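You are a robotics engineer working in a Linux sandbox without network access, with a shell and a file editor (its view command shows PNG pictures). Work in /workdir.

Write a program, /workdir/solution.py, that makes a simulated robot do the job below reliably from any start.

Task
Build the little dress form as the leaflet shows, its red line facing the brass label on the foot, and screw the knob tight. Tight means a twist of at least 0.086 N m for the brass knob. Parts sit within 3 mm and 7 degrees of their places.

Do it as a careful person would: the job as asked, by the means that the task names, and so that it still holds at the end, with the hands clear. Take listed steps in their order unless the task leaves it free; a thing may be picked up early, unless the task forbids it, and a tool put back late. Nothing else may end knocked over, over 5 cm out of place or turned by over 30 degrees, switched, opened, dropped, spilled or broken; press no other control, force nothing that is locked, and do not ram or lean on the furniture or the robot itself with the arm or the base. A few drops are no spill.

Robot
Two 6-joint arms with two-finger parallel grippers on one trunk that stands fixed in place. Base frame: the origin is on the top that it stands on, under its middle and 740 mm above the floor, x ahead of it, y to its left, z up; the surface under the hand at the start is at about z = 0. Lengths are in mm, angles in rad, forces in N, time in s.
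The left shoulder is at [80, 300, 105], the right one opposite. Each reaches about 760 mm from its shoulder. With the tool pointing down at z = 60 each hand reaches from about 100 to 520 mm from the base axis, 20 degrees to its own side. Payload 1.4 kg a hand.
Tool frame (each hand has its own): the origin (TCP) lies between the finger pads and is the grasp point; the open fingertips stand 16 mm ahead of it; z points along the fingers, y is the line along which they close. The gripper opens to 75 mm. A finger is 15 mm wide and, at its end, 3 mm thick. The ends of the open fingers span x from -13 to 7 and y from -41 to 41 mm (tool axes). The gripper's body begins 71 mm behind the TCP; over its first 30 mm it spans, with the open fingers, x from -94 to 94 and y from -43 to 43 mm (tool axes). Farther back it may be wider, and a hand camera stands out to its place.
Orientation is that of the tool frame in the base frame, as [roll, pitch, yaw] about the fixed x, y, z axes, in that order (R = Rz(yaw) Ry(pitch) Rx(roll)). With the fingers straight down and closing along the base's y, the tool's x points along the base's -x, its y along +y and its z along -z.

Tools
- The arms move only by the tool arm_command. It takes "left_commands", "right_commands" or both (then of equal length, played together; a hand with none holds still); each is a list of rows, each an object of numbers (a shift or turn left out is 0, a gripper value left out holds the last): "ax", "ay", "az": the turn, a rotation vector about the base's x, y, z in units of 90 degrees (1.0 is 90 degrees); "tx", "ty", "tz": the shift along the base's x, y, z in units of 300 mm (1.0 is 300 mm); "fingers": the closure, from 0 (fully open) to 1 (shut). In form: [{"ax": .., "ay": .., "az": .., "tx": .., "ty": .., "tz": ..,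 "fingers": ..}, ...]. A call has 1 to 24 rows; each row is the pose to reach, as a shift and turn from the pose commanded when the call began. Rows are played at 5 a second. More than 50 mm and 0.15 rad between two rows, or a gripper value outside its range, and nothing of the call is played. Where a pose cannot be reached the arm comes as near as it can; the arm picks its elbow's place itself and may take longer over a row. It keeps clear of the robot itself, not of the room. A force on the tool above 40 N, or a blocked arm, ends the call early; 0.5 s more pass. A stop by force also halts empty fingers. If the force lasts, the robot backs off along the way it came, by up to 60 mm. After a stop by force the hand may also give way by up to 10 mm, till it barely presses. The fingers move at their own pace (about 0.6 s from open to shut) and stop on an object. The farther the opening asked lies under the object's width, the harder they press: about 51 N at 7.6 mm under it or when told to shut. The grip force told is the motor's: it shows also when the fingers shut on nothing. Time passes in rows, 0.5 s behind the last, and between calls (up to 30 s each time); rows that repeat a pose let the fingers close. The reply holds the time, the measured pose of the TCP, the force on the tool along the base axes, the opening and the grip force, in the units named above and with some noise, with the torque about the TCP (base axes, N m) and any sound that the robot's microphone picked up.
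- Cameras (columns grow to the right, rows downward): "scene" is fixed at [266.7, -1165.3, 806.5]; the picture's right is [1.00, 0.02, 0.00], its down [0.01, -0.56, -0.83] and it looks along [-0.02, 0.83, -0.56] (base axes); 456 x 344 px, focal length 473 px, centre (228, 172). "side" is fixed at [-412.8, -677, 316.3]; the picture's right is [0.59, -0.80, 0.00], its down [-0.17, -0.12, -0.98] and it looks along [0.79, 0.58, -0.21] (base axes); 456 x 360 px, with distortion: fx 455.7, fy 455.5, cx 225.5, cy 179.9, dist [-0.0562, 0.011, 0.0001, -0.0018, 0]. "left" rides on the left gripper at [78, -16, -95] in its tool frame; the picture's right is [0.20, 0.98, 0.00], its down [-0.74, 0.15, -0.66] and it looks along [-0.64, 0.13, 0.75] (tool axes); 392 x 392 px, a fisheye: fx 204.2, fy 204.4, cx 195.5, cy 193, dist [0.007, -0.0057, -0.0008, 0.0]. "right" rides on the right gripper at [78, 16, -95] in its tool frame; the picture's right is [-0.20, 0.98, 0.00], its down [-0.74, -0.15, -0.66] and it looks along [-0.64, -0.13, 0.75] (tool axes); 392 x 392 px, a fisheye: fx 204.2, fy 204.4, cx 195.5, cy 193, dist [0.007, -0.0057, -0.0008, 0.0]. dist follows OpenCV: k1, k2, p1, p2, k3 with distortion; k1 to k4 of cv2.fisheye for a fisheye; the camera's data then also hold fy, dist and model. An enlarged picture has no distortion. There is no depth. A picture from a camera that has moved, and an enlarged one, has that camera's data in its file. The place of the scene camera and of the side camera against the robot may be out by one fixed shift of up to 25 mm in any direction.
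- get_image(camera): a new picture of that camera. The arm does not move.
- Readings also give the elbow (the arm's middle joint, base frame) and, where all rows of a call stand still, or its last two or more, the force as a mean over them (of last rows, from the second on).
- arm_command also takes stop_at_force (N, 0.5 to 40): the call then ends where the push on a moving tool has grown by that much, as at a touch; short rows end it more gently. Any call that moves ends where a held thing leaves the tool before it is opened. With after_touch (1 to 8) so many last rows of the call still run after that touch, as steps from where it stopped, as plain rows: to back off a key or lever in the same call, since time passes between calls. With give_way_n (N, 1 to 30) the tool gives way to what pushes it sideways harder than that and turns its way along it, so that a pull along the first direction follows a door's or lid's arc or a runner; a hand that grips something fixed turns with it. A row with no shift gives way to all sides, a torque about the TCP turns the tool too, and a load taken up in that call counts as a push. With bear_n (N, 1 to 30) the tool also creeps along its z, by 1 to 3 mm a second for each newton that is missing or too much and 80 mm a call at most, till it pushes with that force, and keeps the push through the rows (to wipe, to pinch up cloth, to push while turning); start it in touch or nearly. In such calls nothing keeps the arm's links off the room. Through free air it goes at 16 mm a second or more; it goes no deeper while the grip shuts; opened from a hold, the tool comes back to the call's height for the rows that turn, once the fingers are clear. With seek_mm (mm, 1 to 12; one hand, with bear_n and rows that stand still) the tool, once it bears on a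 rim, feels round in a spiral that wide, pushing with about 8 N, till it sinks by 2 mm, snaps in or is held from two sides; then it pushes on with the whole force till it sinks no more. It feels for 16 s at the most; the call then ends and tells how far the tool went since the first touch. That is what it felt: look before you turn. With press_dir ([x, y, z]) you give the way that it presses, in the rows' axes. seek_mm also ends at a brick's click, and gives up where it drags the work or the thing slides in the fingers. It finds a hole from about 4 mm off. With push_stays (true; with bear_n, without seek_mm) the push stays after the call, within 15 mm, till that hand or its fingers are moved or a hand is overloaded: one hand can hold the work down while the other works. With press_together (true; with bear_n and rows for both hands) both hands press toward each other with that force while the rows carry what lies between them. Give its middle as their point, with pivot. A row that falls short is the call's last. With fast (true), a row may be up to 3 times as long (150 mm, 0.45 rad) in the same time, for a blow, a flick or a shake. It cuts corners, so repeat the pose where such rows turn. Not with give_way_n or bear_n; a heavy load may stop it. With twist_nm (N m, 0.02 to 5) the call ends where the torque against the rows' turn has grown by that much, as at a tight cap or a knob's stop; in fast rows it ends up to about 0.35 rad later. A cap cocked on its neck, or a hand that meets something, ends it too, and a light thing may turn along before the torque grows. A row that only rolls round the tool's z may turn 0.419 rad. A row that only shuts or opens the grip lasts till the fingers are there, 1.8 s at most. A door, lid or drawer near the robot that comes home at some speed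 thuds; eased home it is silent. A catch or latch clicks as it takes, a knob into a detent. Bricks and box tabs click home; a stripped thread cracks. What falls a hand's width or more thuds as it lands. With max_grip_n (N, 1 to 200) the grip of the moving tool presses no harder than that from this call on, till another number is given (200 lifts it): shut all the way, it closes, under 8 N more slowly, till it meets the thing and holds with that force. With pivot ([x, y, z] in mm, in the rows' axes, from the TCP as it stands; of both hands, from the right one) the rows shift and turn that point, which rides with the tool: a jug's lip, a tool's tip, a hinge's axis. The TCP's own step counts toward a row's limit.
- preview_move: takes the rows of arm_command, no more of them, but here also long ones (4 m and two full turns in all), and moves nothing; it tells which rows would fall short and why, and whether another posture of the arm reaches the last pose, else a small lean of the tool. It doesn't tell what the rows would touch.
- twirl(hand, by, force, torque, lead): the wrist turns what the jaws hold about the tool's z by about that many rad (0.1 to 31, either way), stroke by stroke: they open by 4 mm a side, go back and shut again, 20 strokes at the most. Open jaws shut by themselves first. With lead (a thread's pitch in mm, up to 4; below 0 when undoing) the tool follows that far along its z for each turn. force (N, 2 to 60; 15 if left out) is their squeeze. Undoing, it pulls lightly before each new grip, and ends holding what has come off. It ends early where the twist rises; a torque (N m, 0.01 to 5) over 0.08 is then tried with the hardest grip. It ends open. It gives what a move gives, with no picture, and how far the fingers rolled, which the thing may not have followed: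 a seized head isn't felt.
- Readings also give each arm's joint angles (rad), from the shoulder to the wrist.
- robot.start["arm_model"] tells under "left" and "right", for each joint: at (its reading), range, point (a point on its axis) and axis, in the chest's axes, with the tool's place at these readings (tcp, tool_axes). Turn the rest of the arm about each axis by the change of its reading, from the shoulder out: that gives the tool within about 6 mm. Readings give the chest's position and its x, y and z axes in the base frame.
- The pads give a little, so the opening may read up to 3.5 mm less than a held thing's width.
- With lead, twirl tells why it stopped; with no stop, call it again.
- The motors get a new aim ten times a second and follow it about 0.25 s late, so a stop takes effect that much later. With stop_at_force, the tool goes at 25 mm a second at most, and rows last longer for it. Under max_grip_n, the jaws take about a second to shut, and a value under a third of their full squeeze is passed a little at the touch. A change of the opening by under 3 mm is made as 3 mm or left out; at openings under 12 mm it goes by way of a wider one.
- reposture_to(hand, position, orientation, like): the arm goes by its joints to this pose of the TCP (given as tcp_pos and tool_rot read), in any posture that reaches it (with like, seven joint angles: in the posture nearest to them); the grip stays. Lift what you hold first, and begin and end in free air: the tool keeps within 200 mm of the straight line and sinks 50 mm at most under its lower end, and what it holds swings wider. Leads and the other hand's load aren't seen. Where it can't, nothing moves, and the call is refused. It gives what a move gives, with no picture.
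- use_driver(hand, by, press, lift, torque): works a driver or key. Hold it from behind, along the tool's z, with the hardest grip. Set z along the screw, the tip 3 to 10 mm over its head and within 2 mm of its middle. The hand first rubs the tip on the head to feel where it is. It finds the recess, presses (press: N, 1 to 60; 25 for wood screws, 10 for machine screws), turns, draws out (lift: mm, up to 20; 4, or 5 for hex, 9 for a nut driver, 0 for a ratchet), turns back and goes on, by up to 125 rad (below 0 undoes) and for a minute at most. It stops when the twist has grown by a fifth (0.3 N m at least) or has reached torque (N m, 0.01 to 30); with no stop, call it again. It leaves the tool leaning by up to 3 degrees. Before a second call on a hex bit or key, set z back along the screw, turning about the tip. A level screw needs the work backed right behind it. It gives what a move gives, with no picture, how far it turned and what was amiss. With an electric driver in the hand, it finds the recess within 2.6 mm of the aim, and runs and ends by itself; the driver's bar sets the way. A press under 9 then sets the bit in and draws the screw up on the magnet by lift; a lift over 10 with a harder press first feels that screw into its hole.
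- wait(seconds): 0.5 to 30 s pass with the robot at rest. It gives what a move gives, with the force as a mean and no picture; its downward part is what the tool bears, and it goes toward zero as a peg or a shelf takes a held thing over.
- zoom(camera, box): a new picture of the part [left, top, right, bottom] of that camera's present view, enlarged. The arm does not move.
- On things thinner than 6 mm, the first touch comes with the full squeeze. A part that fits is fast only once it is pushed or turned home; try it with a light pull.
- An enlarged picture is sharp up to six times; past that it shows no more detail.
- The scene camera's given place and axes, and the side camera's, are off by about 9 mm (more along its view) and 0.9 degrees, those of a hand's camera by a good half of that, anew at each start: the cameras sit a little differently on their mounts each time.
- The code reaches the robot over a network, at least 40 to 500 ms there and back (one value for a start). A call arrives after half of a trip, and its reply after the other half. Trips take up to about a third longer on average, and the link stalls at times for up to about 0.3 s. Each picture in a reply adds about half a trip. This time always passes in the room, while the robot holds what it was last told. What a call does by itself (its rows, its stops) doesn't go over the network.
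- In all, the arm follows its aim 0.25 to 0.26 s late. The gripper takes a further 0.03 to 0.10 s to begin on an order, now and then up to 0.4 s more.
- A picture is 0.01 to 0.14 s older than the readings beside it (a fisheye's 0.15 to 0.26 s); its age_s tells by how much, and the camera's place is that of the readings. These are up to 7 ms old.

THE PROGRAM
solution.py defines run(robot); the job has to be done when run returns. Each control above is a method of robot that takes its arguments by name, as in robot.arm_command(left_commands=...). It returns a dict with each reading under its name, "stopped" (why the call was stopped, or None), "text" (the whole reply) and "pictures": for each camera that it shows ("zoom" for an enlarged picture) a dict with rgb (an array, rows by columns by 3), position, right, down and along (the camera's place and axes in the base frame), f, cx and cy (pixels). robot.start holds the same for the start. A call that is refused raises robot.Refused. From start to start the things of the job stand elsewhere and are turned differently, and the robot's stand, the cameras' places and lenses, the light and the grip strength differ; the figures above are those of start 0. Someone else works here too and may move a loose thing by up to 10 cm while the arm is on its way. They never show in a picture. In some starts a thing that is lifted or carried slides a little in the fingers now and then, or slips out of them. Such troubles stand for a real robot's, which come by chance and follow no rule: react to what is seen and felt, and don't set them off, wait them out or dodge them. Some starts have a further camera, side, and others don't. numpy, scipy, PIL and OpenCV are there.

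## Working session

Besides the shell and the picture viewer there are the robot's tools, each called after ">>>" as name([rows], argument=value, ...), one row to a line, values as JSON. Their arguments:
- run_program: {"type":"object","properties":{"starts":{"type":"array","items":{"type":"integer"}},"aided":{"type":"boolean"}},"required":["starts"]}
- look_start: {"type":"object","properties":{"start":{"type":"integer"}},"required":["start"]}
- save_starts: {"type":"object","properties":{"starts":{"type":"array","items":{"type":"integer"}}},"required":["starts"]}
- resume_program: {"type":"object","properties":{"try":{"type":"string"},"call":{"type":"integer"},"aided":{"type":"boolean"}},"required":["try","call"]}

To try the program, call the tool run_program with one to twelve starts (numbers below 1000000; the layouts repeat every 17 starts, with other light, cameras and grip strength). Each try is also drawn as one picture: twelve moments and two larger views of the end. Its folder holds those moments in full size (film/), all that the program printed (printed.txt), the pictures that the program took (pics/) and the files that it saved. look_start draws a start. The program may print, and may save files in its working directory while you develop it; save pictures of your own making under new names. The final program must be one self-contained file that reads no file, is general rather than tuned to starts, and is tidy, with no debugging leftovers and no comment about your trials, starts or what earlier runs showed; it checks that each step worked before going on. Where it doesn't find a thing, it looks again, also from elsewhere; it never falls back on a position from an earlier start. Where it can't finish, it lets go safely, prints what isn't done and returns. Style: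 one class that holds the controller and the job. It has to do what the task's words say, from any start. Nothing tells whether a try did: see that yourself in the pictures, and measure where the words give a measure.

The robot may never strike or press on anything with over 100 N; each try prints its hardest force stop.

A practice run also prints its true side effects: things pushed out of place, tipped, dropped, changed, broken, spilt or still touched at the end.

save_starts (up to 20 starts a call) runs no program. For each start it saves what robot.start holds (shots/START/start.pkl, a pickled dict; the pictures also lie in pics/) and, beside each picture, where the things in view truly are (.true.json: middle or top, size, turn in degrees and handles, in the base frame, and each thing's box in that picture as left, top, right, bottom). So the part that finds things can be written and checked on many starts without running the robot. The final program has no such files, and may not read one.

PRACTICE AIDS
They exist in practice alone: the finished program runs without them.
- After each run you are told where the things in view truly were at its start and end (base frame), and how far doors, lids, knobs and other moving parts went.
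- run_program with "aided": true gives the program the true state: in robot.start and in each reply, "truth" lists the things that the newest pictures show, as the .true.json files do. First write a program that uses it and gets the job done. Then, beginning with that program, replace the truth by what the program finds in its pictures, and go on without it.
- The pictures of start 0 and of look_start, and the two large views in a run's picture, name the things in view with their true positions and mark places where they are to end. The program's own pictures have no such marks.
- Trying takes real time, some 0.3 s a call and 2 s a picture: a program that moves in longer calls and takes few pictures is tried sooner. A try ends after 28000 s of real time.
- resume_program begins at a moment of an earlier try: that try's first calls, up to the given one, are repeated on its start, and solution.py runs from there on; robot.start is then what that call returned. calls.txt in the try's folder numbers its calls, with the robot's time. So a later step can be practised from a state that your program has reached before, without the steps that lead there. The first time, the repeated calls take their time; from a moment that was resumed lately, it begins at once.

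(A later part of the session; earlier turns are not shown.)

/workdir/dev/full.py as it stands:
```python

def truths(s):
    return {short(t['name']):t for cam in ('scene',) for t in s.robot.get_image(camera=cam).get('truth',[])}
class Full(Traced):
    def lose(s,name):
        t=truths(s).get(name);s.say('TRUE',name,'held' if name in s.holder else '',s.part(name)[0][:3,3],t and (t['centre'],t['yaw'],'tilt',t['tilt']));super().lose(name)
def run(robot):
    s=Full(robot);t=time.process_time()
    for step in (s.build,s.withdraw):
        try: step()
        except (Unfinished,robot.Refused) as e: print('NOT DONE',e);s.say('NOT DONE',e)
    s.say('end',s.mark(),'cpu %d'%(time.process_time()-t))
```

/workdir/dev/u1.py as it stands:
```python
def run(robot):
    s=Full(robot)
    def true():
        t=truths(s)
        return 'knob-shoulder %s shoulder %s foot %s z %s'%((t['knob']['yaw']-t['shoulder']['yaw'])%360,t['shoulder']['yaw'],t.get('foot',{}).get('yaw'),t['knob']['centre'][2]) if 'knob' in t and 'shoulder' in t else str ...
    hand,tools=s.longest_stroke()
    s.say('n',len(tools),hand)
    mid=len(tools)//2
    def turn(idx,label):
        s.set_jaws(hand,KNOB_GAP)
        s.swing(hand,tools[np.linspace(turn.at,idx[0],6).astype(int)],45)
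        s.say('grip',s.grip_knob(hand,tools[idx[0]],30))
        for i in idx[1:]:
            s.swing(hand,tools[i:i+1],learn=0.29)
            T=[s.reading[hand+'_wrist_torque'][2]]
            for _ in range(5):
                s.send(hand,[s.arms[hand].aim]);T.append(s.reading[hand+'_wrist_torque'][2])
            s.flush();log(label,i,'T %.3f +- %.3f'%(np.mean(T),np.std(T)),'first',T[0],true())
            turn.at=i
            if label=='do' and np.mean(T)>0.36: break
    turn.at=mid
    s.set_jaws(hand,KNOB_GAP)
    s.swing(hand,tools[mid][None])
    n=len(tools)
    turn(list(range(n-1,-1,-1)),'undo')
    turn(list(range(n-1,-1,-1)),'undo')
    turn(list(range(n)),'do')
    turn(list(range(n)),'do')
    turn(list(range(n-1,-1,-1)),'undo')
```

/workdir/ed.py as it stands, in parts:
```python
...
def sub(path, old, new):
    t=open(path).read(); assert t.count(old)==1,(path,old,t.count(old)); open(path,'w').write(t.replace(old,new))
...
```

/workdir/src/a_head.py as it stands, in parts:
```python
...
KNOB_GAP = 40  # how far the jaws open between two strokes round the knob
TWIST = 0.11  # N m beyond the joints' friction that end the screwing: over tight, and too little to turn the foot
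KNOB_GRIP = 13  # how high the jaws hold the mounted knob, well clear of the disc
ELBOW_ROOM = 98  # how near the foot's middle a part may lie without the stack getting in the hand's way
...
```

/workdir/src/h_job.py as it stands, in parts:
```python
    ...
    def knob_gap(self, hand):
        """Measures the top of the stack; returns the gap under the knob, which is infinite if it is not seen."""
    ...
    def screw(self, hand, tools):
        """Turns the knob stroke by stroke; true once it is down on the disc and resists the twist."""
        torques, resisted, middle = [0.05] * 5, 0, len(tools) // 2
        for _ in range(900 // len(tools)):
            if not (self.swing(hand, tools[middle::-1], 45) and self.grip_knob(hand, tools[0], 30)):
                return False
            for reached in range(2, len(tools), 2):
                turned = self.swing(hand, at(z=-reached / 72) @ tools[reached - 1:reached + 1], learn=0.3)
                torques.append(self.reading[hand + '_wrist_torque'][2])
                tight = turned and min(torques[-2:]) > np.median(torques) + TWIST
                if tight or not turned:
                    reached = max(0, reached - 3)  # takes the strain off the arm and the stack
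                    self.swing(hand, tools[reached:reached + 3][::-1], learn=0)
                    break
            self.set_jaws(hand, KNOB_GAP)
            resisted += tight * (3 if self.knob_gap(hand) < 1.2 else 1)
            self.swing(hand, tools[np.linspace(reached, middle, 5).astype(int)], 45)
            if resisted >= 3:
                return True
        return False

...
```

```bash
cd /workdir && grep -E '^(undo|do) |SOUND|grip|STOP' runs/064_start85/log.txt | sed 's/knob-shoulder/ks/; s/shoulder/sh/; s/first/f/; s/ +- /±/' | awk '{print}' | cut -c1-75
```

```text
  2045  grip True
undo 18 T -0.040±0.031 f -0.1 ks 159.0 sh 32.0 foot 42.0 z 295.0
undo 17 T -0.043±0.018 f -0.06 ks 159.0 sh 37.0 foot 42.0 z 295.0
undo 16 T -0.057±0.022 f -0.09 ks 158.0 sh 42.0 foot 42.0 z 295.0
undo 15 T -0.057±0.026 f -0.09 ks 159.0 sh 47.0 foot 42.0 z 295.0
undo 14 T -0.075±0.017 f -0.09 ks 159.0 sh 51.0 foot 42.0 z 295.0
undo 13 T -0.058±0.023 f -0.09 ks 159.0 sh 56.0 foot 42.0 z 295.0
undo 12 T -0.092±0.025 f -0.12 ks 160.0 sh 60.0 foot 42.0 z 295.0
undo 11 T -0.092±0.009 f -0.11 ks 161.0 sh 64.0 foot 42.0 z 295.0
undo 10 T -0.122±0.021 f -0.15 ks 163.0 sh 66.0 foot 42.0 z 295.0
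undo 9 T -0.107±0.014 f -0.12 ks 168.0 sh 66.0 foot 42.0 z 295.0
undo 8 T -0.098±0.028 f -0.09 ks 174.0 sh 65.0 foot 42.0 z 295.0
undo 7 T -0.075±0.022 f -0.1 ks 179.0 sh 65.0 foot 42.0 z 295.0
undo 6 T -0.047±0.014 f -0.06 ks 186.0 sh 64.0 foot 42.0 z 295.0
undo 5 T -0.055±0.016 f -0.06 ks 190.0 sh 64.0 foot 42.0 z 295.0
undo 4 T -0.043±0.020 f -0.03 ks 196.0 sh 63.0 foot 42.0 z 295.0
undo 3 T -0.040±0.008 f -0.04 ks 201.0 sh 63.0 foot 42.0 z 295.0
undo 2 T -0.042±0.018 f -0.04 ks 206.0 sh 63.0 foot 42.0 z 295.0
undo 1 T -0.042±0.020 f -0.04 ks 212.0 sh 62.0 foot 42.0 z 295.0
undo 0 T -0.040±0.027 f -0.1 ks 217.0 sh 62.0 foot 42.0 z 295.0
  2184  grip True
undo 18 T -0.037±0.011 f -0.03 ks 222.0 sh 60.0 foot 42.0 z 295.0
undo 17 T -0.038±0.024 f -0.05 ks 227.0 sh 61.0 foot 42.0 z 295.0
undo 16 T -0.043±0.015 f -0.05 ks 231.0 sh 61.0 foot 42.0 z 295.0
undo 15 T -0.035±0.024 f -0.07 ks 236.0 sh 61.0 foot 42.0 z 295.0
undo 14 T -0.020±0.018 f -0.03 ks 241.0 sh 61.0 foot 42.0 z 295.0
undo 13 T -0.033±0.031 f -0.04 ks 246.0 sh 61.0 foot 42.0 z 295.0
undo 12 T -0.025±0.020 f -0.04 ks 251.0 sh 61.0 foot 43.0 z 296.0
undo 11 T -0.035±0.026 f -0.08 ks 256.0 sh 61.0 foot 43.0 z 296.0
undo 10 T -0.040±0.021 f -0.04 ks 261.0 sh 61.0 foot 43.0 z 296.0
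undo 9 T -0.033±0.014 f -0.04 ks 266.0 sh 61.0 foot 43.0 z 296.0
undo 8 T -0.043±0.009 f -0.04 ks 271.0 sh 61.0 foot 43.0 z 295.0
undo 7 T -0.030±0.017 f -0.03 ks 276.0 sh 61.0 foot 43.0 z 295.0
undo 6 T -0.028±0.011 f -0.03 ks 281.0 sh 61.0 foot 43.0 z 296.0
undo 5 T -0.043±0.021 f -0.05 ks 285.0 sh 61.0 foot 43.0 z 296.0
undo 4 T -0.038±0.009 f -0.04 ks 291.0 sh 61.0 foot 43.0 z 296.0
undo 3 T -0.053±0.019 f -0.06 ks 295.0 sh 61.0 foot 43.0 z 296.0
undo 2 T -0.043±0.022 f -0.04 ks 300.0 sh 61.0 foot 43.0 z 296.0
undo 1 T -0.037±0.019 f -0.02 ks 305.0 sh 61.0 foot 43.0 z 296.0
undo 0 T -0.040±0.020 f -0.08 ks 310.0 sh 61.0 foot 43.0 z 296.0
  2317  grip True
do 1 T 0.023±0.029 f 0.05 ks 307.0 sh 59.0 foot 43.0 z 296.0
do 2 T 0.025±0.016 f 0.05 ks 303.0 sh 58.0 foot 43.0 z 296.0
do 3 T 0.015±0.019 f 0.02 ks 299.0 sh 56.0 foot 43.0 z 296.0
do 4 T 0.022±0.018 f 0.02 ks 296.0 sh 54.0 foot 43.0 z 296.0
do 5 T 0.005±0.011 f 0.01 ks 292.0 sh 53.0 foot 43.0 z 296.0
do 6 T 0.023±0.009 f 0.03 ks 288.0 sh 52.0 foot 43.0 z 296.0
do 7 T 0.025±0.010 f 0.04 ks 284.0 sh 51.0 foot 43.0 z 296.0
do 8 T 0.018±0.021 f 0.04 ks 280.0 sh 50.0 foot 43.0 z 296.0
do 9 T 0.035±0.024 f 0.01 ks 275.0 sh 50.0 foot 43.0 z 296.0
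do 10 T 0.032±0.024 f 0.05 ks 271.0 sh 49.0 foot 43.0 z 296.0
do 11 T 0.033±0.015 f 0.06 ks 266.0 sh 49.0 foot 43.0 z 296.0
do 12 T 0.027±0.023 f 0.04 ks 262.0 sh 48.0 foot 43.0 z 296.0
do 13 T 0.027±0.023 f 0.04 ks 257.0 sh 48.0 foot 43.0 z 296.0
do 14 T 0.023±0.021 f 0.03 ks 253.0 sh 47.0 foot 43.0 z 296.0
do 15 T 0.038±0.011 f 0.04 ks 248.0 sh 47.0 foot 43.0 z 295.0
do 16 T 0.043±0.019 f 0.07 ks 244.0 sh 46.0 foot 43.0 z 295.0
do 17 T 0.035±0.016 f 0.04 ks 239.0 sh 46.0 foot 43.0 z 295.0
do 18 T 0.033±0.021 f 0.05 ks 235.0 sh 45.0 foot 43.0 z 295.0
do 19 T 0.040±0.013 f 0.05 ks 230.0 sh 45.0 foot 43.0 z 295.0
  2446  grip True
do 1 T 0.028±0.011 f 0.03 ks 226.0 sh 44.0 foot 43.0 z 295.0
do 2 T 0.018±0.024 f 0.06 ks 222.0 sh 43.0 foot 43.0 z 295.0
do 3 T 0.032±0.020 f 0.07 ks 218.0 sh 42.0 foot 43.0 z 296.0
do 4 T 0.025±0.025 f 0.02 ks 213.0 sh 42.0 foot 43.0 z 296.0
do 5 T 0.023±0.020 f 0.04 ks 209.0 sh 41.0 foot 43.0 z 296.0
do 6 T 0.048±0.011 f 0.06 ks 204.0 sh 41.0 foot 43.0 z 296.0
do 7 T 0.027±0.020 f 0.01 ks 199.0 sh 41.0 foot 43.0 z 296.0
do 8 T 0.052±0.038 f 0.1 ks 195.0 sh 40.0 foot 43.0 z 296.0
do 9 T 0.033±0.027 f 0.08 ks 191.0 sh 39.0 foot 43.0 z 296.0
do 10 T 0.052±0.020 f 0.08 ks 188.0 sh 37.0 foot 43.0 z 296.0
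do 11 T 0.042±0.030 f 0.09 ks 185.0 sh 36.0 foot 42.0 z 296.0
do 12 T 0.055±0.022 f 0.07 ks 181.0 sh 34.0 foot 42.0 z 296.0
do 13 T 0.067±0.016 f 0.09 ks 179.0 sh 32.0 foot 42.0 z 296.0
do 14 T 0.065±0.021 f 0.05 ks 178.0 sh 28.0 foot 42.0 z 296.0
do 15 T 0.062±0.020 f 0.07 ks 176.0 sh 25.0 foot 42.0 z 296.0
do 16 T 0.068±0.016 f 0.06 ks 174.0 sh 22.0 foot 42.0 z 296.0
do 17 T 0.105±0.022 f 0.11 ks 171.0 sh 20.0 foot 42.0 z 296.0
do 18 T 0.113±0.014 f 0.12 ks 168.0 sh 18.0 foot 42.0 z 296.0
do 19 T 0.138±0.011 f 0.15 ks 164.0 sh 17.0 foot 42.0 z 296.0
  2577  grip True
undo 18 T -0.042±0.016 f -0.04 ks 164.0 sh 30.0 foot 42.0 z 295.0
undo 17 T -0.022±0.023 f -0.03 ks 164.0 sh 35.0 foot 42.0 z 295.0
undo 16 T -0.042±0.025 f -0.05 ks 165.0 sh 39.0 foot 42.0 z 295.0
undo 15 T -0.032±0.011 f -0.03 ks 165.0 sh 44.0 foot 42.0 z 295.0
undo 14 T -0.043±0.019 f -0.04 ks 165.0 sh 49.0 foot 42.0 z 295.0
undo 13 T -0.032±0.024 f -0.01 ks 165.0 sh 54.0 foot 42.0 z 295.0
undo 12 T -0.050±0.016 f -0.07 ks 166.0 sh 58.0 foot 42.0 z 295.0
undo 11 T -0.063±0.026 f -0.06 ks 165.0 sh 63.0 foot 42.0 z 295.0
undo 10 T -0.100±0.031 f -0.13 ks 167.0 sh 66.0 foot 42.0 z 295.0
undo 9 T -0.082±0.020 f -0.08 ks 172.0 sh 66.0 foot 42.0 z 295.0
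undo 8 T -0.068±0.020 f -0.09 ks 178.0 sh 65.0 foot 42.0 z 295.0
undo 7 T -0.053±0.020 f -0.07 ks 184.0 sh 64.0 foot 42.0 z 295.0
undo 6 T -0.050±0.013 f -0.06 ks 190.0 sh 63.0 foot 42.0 z 295.0
undo 5 T -0.062±0.017 f -0.07 ks 195.0 sh 63.0 foot 42.0 z 296.0
undo 4 T -0.052±0.017 f -0.08 ks 200.0 sh 63.0 foot 43.0 z 296.0
undo 3 T -0.045±0.024 f -0.08 ks 206.0 sh 62.0 foot 43.0 z 296.0
undo 2 T -0.047±0.018 f -0.07 ks 210.0 sh 62.0 foot 43.0 z 296.0
undo 1 T -0.035±0.019 f -0.01 ks 215.0 sh 62.0 foot 43.0 z 296.0
undo 0 T -0.043±0.011 f -0.04 ks 221.0 sh 61.0 foot 43.0 z 296.0
```

```bash
cd /workdir && python - <<'E'
s=open('dev/u1.py').read()
i=s.index("    turn(list(range(n-1,-1,-1)),'undo')")
s=s[:i]+"    turn(list(range(n)),'do')\n    turn(list(range(n-1,-1,-1)),'undo')\n"
s=s.replace('>0.36','>0.6')
open('dev/u2.py','w').write(s)
E
./mkr 61 85 1264 dev/tools.py dev/trace.py dev/full.py dev/u2.py
```

```text
(no output)
```

>>> resume_program(try="061_start85", call=1264, aided=true)

```text
start 85: the program ran to its end; ended at 2303 s after 282 calls; force stops 0; side effects: form knob is still touched; picture: runs/065_start85/film.png
truly, at the start (base frame, mm): iron foot middle [349.0, -125.0, 42.0], turned 43.0 degrees; felt ring middle [518.0, -171.0, 9.0], turned -58.0 degrees; turned sleeve middle [225.0, -64.0, 18.0], turned 122.0 degrees; oval plate middle [243.0, 67.0, 11.0], turned -122.0 degrees; seat section middle [385.0, 365.0, 18.0], turned 20.0 degrees; hip section middle [407.0, -287.0, 19.0], turned 139.0 degrees; waist section middle [551.0, -76.0, 18.0], turned 98.0 degrees; midriff section middle [185.0, -246.0, 18.0], turned 168.0 degrees; bust section middle [465.0, 114.0, 20.0], turned -89.0 degrees; shoulder section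 middle [197.0, -402.0, 36.0], turned -118.0 degrees; neck section middle [334.0, 228.0, 9.0], turned 90.0 degrees; neck disc middle [510.0, 232.0, 5.0], turned 18.0 degrees; brass knob middle [377.0, -394.0, 11.0], turned -67.0 degrees; leaflet middle [655.0, 259.0, 133.0], turned -91.0 degrees; figure card middle [667.0, -283.0, 120.0], turned -93.0 degrees
truly, at the end (base frame, mm): iron foot middle [349.0, -125.0, 42.0], turned 42.0 degrees; felt ring middle [350.0, -125.0, 29.0], turned -44.0 degrees; turned sleeve middle [350.0, -124.0, 56.0], turned 85.0 degrees; oval plate middle [349.0, -125.0, 85.0], turned -130.0 degrees; seat section middle [347.0, -123.0, 104.0], turned 54.0 degrees; hip section middle [347.0, -123.0, 131.0], turned 58.0 degrees; waist section middle [348.0, -124.0, 158.0], turned 62.0 degrees; midriff section middle [349.0, -125.0, 184.0], turned 66.0 degrees; bust section middle [351.0, -125.0, 212.0], turned 70.0 degrees; shoulder section middle [350.0, -124.0, 258.0], turned 73.0 degrees; neck section middle [347.0, -124.0, 262.0], turned 83.0 degrees; neck disc middle [348.0, -124.0, 276.0], turned 51.0 degrees; brass knob middle [348.0, -124.0, 295.0], turned -140.0 degrees; figure card middle [667.0, -283.0, 120.0], turned -93.0 degrees
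```

```bash
cd /workdir && grep -E '^(undo|do) |SOUND|grip|STOP' runs/065_start85/log.txt | sed 's/knob-shoulder/ks/; s/shoulder/sh/; s/first/f/; s/ +- /±/' | awk '{print}' | cut -c1-75
```

```text
  2046  grip True
do 1 T 0.055±0.022 f 0.09 ks 159.0 sh 23.0 foot 42.0 z 295.0
do 2 T 0.118±0.011 f 0.13 ks 158.0 sh 19.0 foot 42.0 z 295.0
do 3 T 0.153±0.028 f 0.2 ks 157.0 sh 16.0 foot 42.0 z 295.0
do 4 T 0.162±0.047 f 0.23 ks 154.0 sh 14.0 foot 42.0 z 295.0
do 5 T 0.203±0.024 f 0.21 ks 152.0 sh 12.0 foot 42.0 z 295.0
do 6 T 0.238±0.029 f 0.3 ks 149.0 sh 10.0 foot 42.0 z 295.0
do 7 T 0.278±0.040 f 0.33 ks 146.0 sh 9.0 foot 42.0 z 295.0
do 8 T 0.285±0.013 f 0.31 ks 144.0 sh 8.0 foot 42.0 z 295.0
do 9 T 0.275±0.023 f 0.31 ks 142.0 sh 8.0 foot 42.0 z 295.0
do 10 T 0.268±0.023 f 0.28 ks 141.0 sh 8.0 foot 42.0 z 295.0
do 11 T 0.257±0.019 f 0.27 ks 141.0 sh 8.0 foot 42.0 z 296.0
do 12 T 0.248±0.026 f 0.27 ks 139.0 sh 9.0 foot 42.0 z 296.0
do 13 T 0.247±0.019 f 0.25 ks 138.0 sh 9.0 foot 42.0 z 296.0
do 14 T 0.235±0.014 f 0.26 ks 137.0 sh 10.0 foot 42.0 z 295.0
do 15 T 0.218±0.023 f 0.2 ks 137.0 sh 10.0 foot 42.0 z 295.0
do 16 T 0.203±0.020 f 0.22 ks 136.0 sh 11.0 foot 42.0 z 295.0
do 17 T 0.188±0.013 f 0.2 ks 136.0 sh 11.0 foot 42.0 z 295.0
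do 18 T 0.170±0.018 f 0.19 ks 135.0 sh 12.0 foot 42.0 z 295.0
do 19 T 0.180±0.031 f 0.23 ks 135.0 sh 12.0 foot 42.0 z 295.0
  2180  grip True
undo 18 T -0.008±0.007 f -0.02 ks 135.0 sh 29.0 foot 42.0 z 295.0
undo 17 T -0.022±0.029 f -0.08 ks 135.0 sh 34.0 foot 42.0 z 295.0
undo 16 T -0.035±0.022 f -0.08 ks 135.0 sh 39.0 foot 42.0 z 295.0
undo 15 T -0.050±0.036 f -0.09 ks 135.0 sh 44.0 foot 42.0 z 295.0
undo 14 T -0.035±0.033 f -0.07 ks 135.0 sh 49.0 foot 42.0 z 295.0
undo 13 T -0.072±0.031 f -0.05 ks 135.0 sh 53.0 foot 42.0 z 295.0
undo 12 T -0.065±0.013 f -0.09 ks 135.0 sh 58.0 foot 42.0 z 295.0
undo 11 T -0.095±0.018 f -0.12 ks 135.0 sh 61.0 foot 42.0 z 295.0
undo 10 T -0.092±0.021 f -0.09 ks 136.0 sh 61.0 foot 42.0 z 295.0
undo 9 T -0.113±0.018 f -0.14 ks 137.0 sh 63.0 foot 42.0 z 295.0
undo 8 T -0.125±0.016 f -0.12 ks 137.0 sh 67.0 foot 42.0 z 295.0
undo 7 T -0.183±0.032 f -0.23 ks 138.0 sh 70.0 foot 42.0 z 295.0
undo 6 T -0.203±0.015 f -0.22 ks 138.0 sh 73.0 foot 42.0 z 295.0
undo 5 T -0.257±0.043 f -0.34 ks 140.0 sh 75.0 foot 42.0 z 295.0
undo 4 T -0.248±0.021 f -0.29 ks 141.0 sh 75.0 foot 42.0 z 295.0
undo 3 T -0.225±0.033 f -0.29 ks 143.0 sh 74.0 foot 42.0 z 295.0
undo 2 T -0.223±0.026 f -0.27 ks 144.0 sh 74.0 foot 42.0 z 295.0
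undo 1 T -0.218±0.027 f -0.25 ks 145.0 sh 74.0 foot 42.0 z 295.0
undo 0 T -0.188±0.018 f -0.22 ks 147.0 sh 73.0 foot 42.0 z 295.0
```

```bash
cd /workdir && cat ed.py && cat > e21.py <<'E'
from ed import *
sub(A,"TWIST = 0.11  # N m beyond the joints' friction that end the screwing: over tight, and too little to turn the foot\n",
"TIGHT, FIRM = 0.11, 0.145  # N m beyond the joints' friction: a twist that will do, and the one aimed at\n")
sub(H,"""            for reached in range(2, len(tools), 2):
""","""            twist = 0
            for reached in range(2, len(tools), 2):
""")
sub(H,"""                tight = turned and min(torques[-2:]) > np.median(torques) + TWIST
                if tight or not turned:
""","""                twist = max(twist, turned * (min(torques[-2:]) - np.median(torques)))
                if twist > FIRM or not turned:
""")
sub(H,"resisted += tight * (3 if self.knob_gap(hand) < 1.2 else 1)","resisted += 3 if self.knob_gap(hand) < 1.2 and twist > FIRM else int(twist > TIGHT)")
E
PYTHONPATH=. python e21.py; awk 'length>120{print FILENAME":"FNR": "$0}' src/*.py; python -m pyflakes --version; python -m pycodestyle --version
```

```text
import re
def sub(path, old, new):
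    t=open(path).read(); assert t.count(old)==1,(path,old,t.count(old)); open(path,'w').write(t.replace(old,new))
def method(path,name,new):
    t=open(path).read()
    m=re.search(r'    def %s\(.*?(?=\n    def |\n    @static|\n    # ---|\Z)'%name,t,re.S);assert m,name
    open(path,'w').write(t[:m.start()]+(new.strip('\n')+'\n' if new else '')+t[m.end()+(not new):])
A,B,C,D,E,F,G,H='src/a_head.py src/b_math.py src/c_shape.py src/d_core.py src/e_plan.py src/f_find.py src/g_handle.py src/h_job.py'.split()
src/a_head.py:39:                (-44, 0, -140, 34), (-80, 0, -98, 24)] + [(x, y, -74, 18) for x in (-80, -45, -10) for y in (-30, 0, 30)])
src/a_head.py:43: BODY_BALLS = np.array([(70, y, 100, 56) for y in (-300, 300)] + [(64, y, 21, 48) for y in (-375, -300, -225, 225, 300, 375)]
src/a_head.py:87:     'midriff': ('yellow', [(0, 29.4, 21.45, 0), (10, 30.2, 22.25, -0.4), (20.1, 32.1, 24.05, -0.7), (26, 33, 25.1, -1)]),
src/a_head.py:88:     'bust': ('purple', [(0, 33.15, 25.05, -1), (12, 35.6, 28.25, -2.45), (24.1, 38, 29.1, -2.8), (30, 38.75, 27.85, -2)]),
src/a_head.py:101: PEG = {name: 'foot' if i < 3 else below if i < 9 else 'shoulder' for i, (below, name) in enumerate(zip(ORDER, ORDER[1:]))}
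src/b_math.py:136:     return (np.concatenate([carry(frames[..., i, :, :], balls[:, :3]) for i, balls in zip((0, 1, 2, 3, 4, 6), groups)], -2),
src/d_core.py:199:         """Lets the tool creep straight on, about 3 mm a row, till it pushes with that force; returns how far it went."""
src/e_plan.py:85:             stops = start + share * (goal - start) + spread * (self.random.normal(size=(90, 6)) - [0, 0.7, 0.5, 0, 0, 0])
src/e_plan.py:175:         middles, radii = (part[:-2 * len(FINGER_BALLS)] for part in self.balls(other, self.arms[other].angles, loaded=False))
src/e_plan.py:181:             free = np.min([self.clearance(hand, angles[some], partner=partner) for partner in (None, *partners)], 0) > 22
src/e_plan.py:194:         holds = [(z, y, width, yaw, tilt, 1) for yaw in ([0] if name in ROUND else [0, 180]) for z, tilt in zip(heights, tilts)]
src/e_plan.py:201:         worth *= np.select([tilt < -45, tilt > 85], [0.55, 0.7], 1) * (1 - 0.002 * np.abs(tilt - (70 if name == 'knob' else 33)))
src/e_plan.py:208:             x, y, turn, roll = np.reshape(np.meshgrid([-20, 20], [-8, 8], np.arange(0, 121, 15) * DEG, [-1, 1]), (4, -1))
src/e_plan.py:297:                 score = 0.75 * np.minimum(first, onward) ** 0.8 * np.maximum(first, onward) ** 0.2 * (onward > 1.3 * direct)
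src/e_plan.py:335:         scores = self.rate(taker, tools, [0, 70], OPEN_GAP, curl=0).clip(max=0.7) * worth[ks] * (600 - offers[:, 2:3, 3])
src/f_find.py:45:             own, bare, seen = ring_mean(own, 0, inner), ring_mean(bare, outer, outer + 12), ring_mean(seen, outer, outer + 12)
src/f_find.py:130:                 self.believe(name, self.poses[name] @ flip, on_table(frame, 1.5, 0.03), adjoint(flip) @ self.part(name)[1])
src/g_handle.py:115:         if not (self.bring(name, at(z=HOVER) @ place) and self.glide(hand, at(z=8) @ place @ inverse(self.poses[name]), 10)):
src/g_handle.py:157:         taken = (all(in_sight() and self.glide(taker, grip(back), pace, rest=2) for back, pace in ((32, 12), (12, 6), (0, 4)))
src/g_handle.py:170:         """Brings the other hand's camera to see a point at right angles to this hand's; returns the hands that see it."""
src/g_handle.py:191:             seen += [[self.measure(name, hand, picture, fine=fine), self.measure(peg, hand, picture, fine=fine, shape=shape)]
src/g_handle.py:287:         return np.hypot(*miss[:2]) < 2 and -1.5 < miss[2] < (7.5 if name == 'knob' else 1.5) and np.hypot(*miss[3:5]) < 0.05
src/g_handle.py:295:         scores = self.rate(hand, tools, [0, tip + ARRIVAL[-1]], opening(self.gap(hand)), near=self.built[-2:] + [PEG[name]])
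python3.13: No module named pyflakes
python3.13: No module named pycodestyle
```

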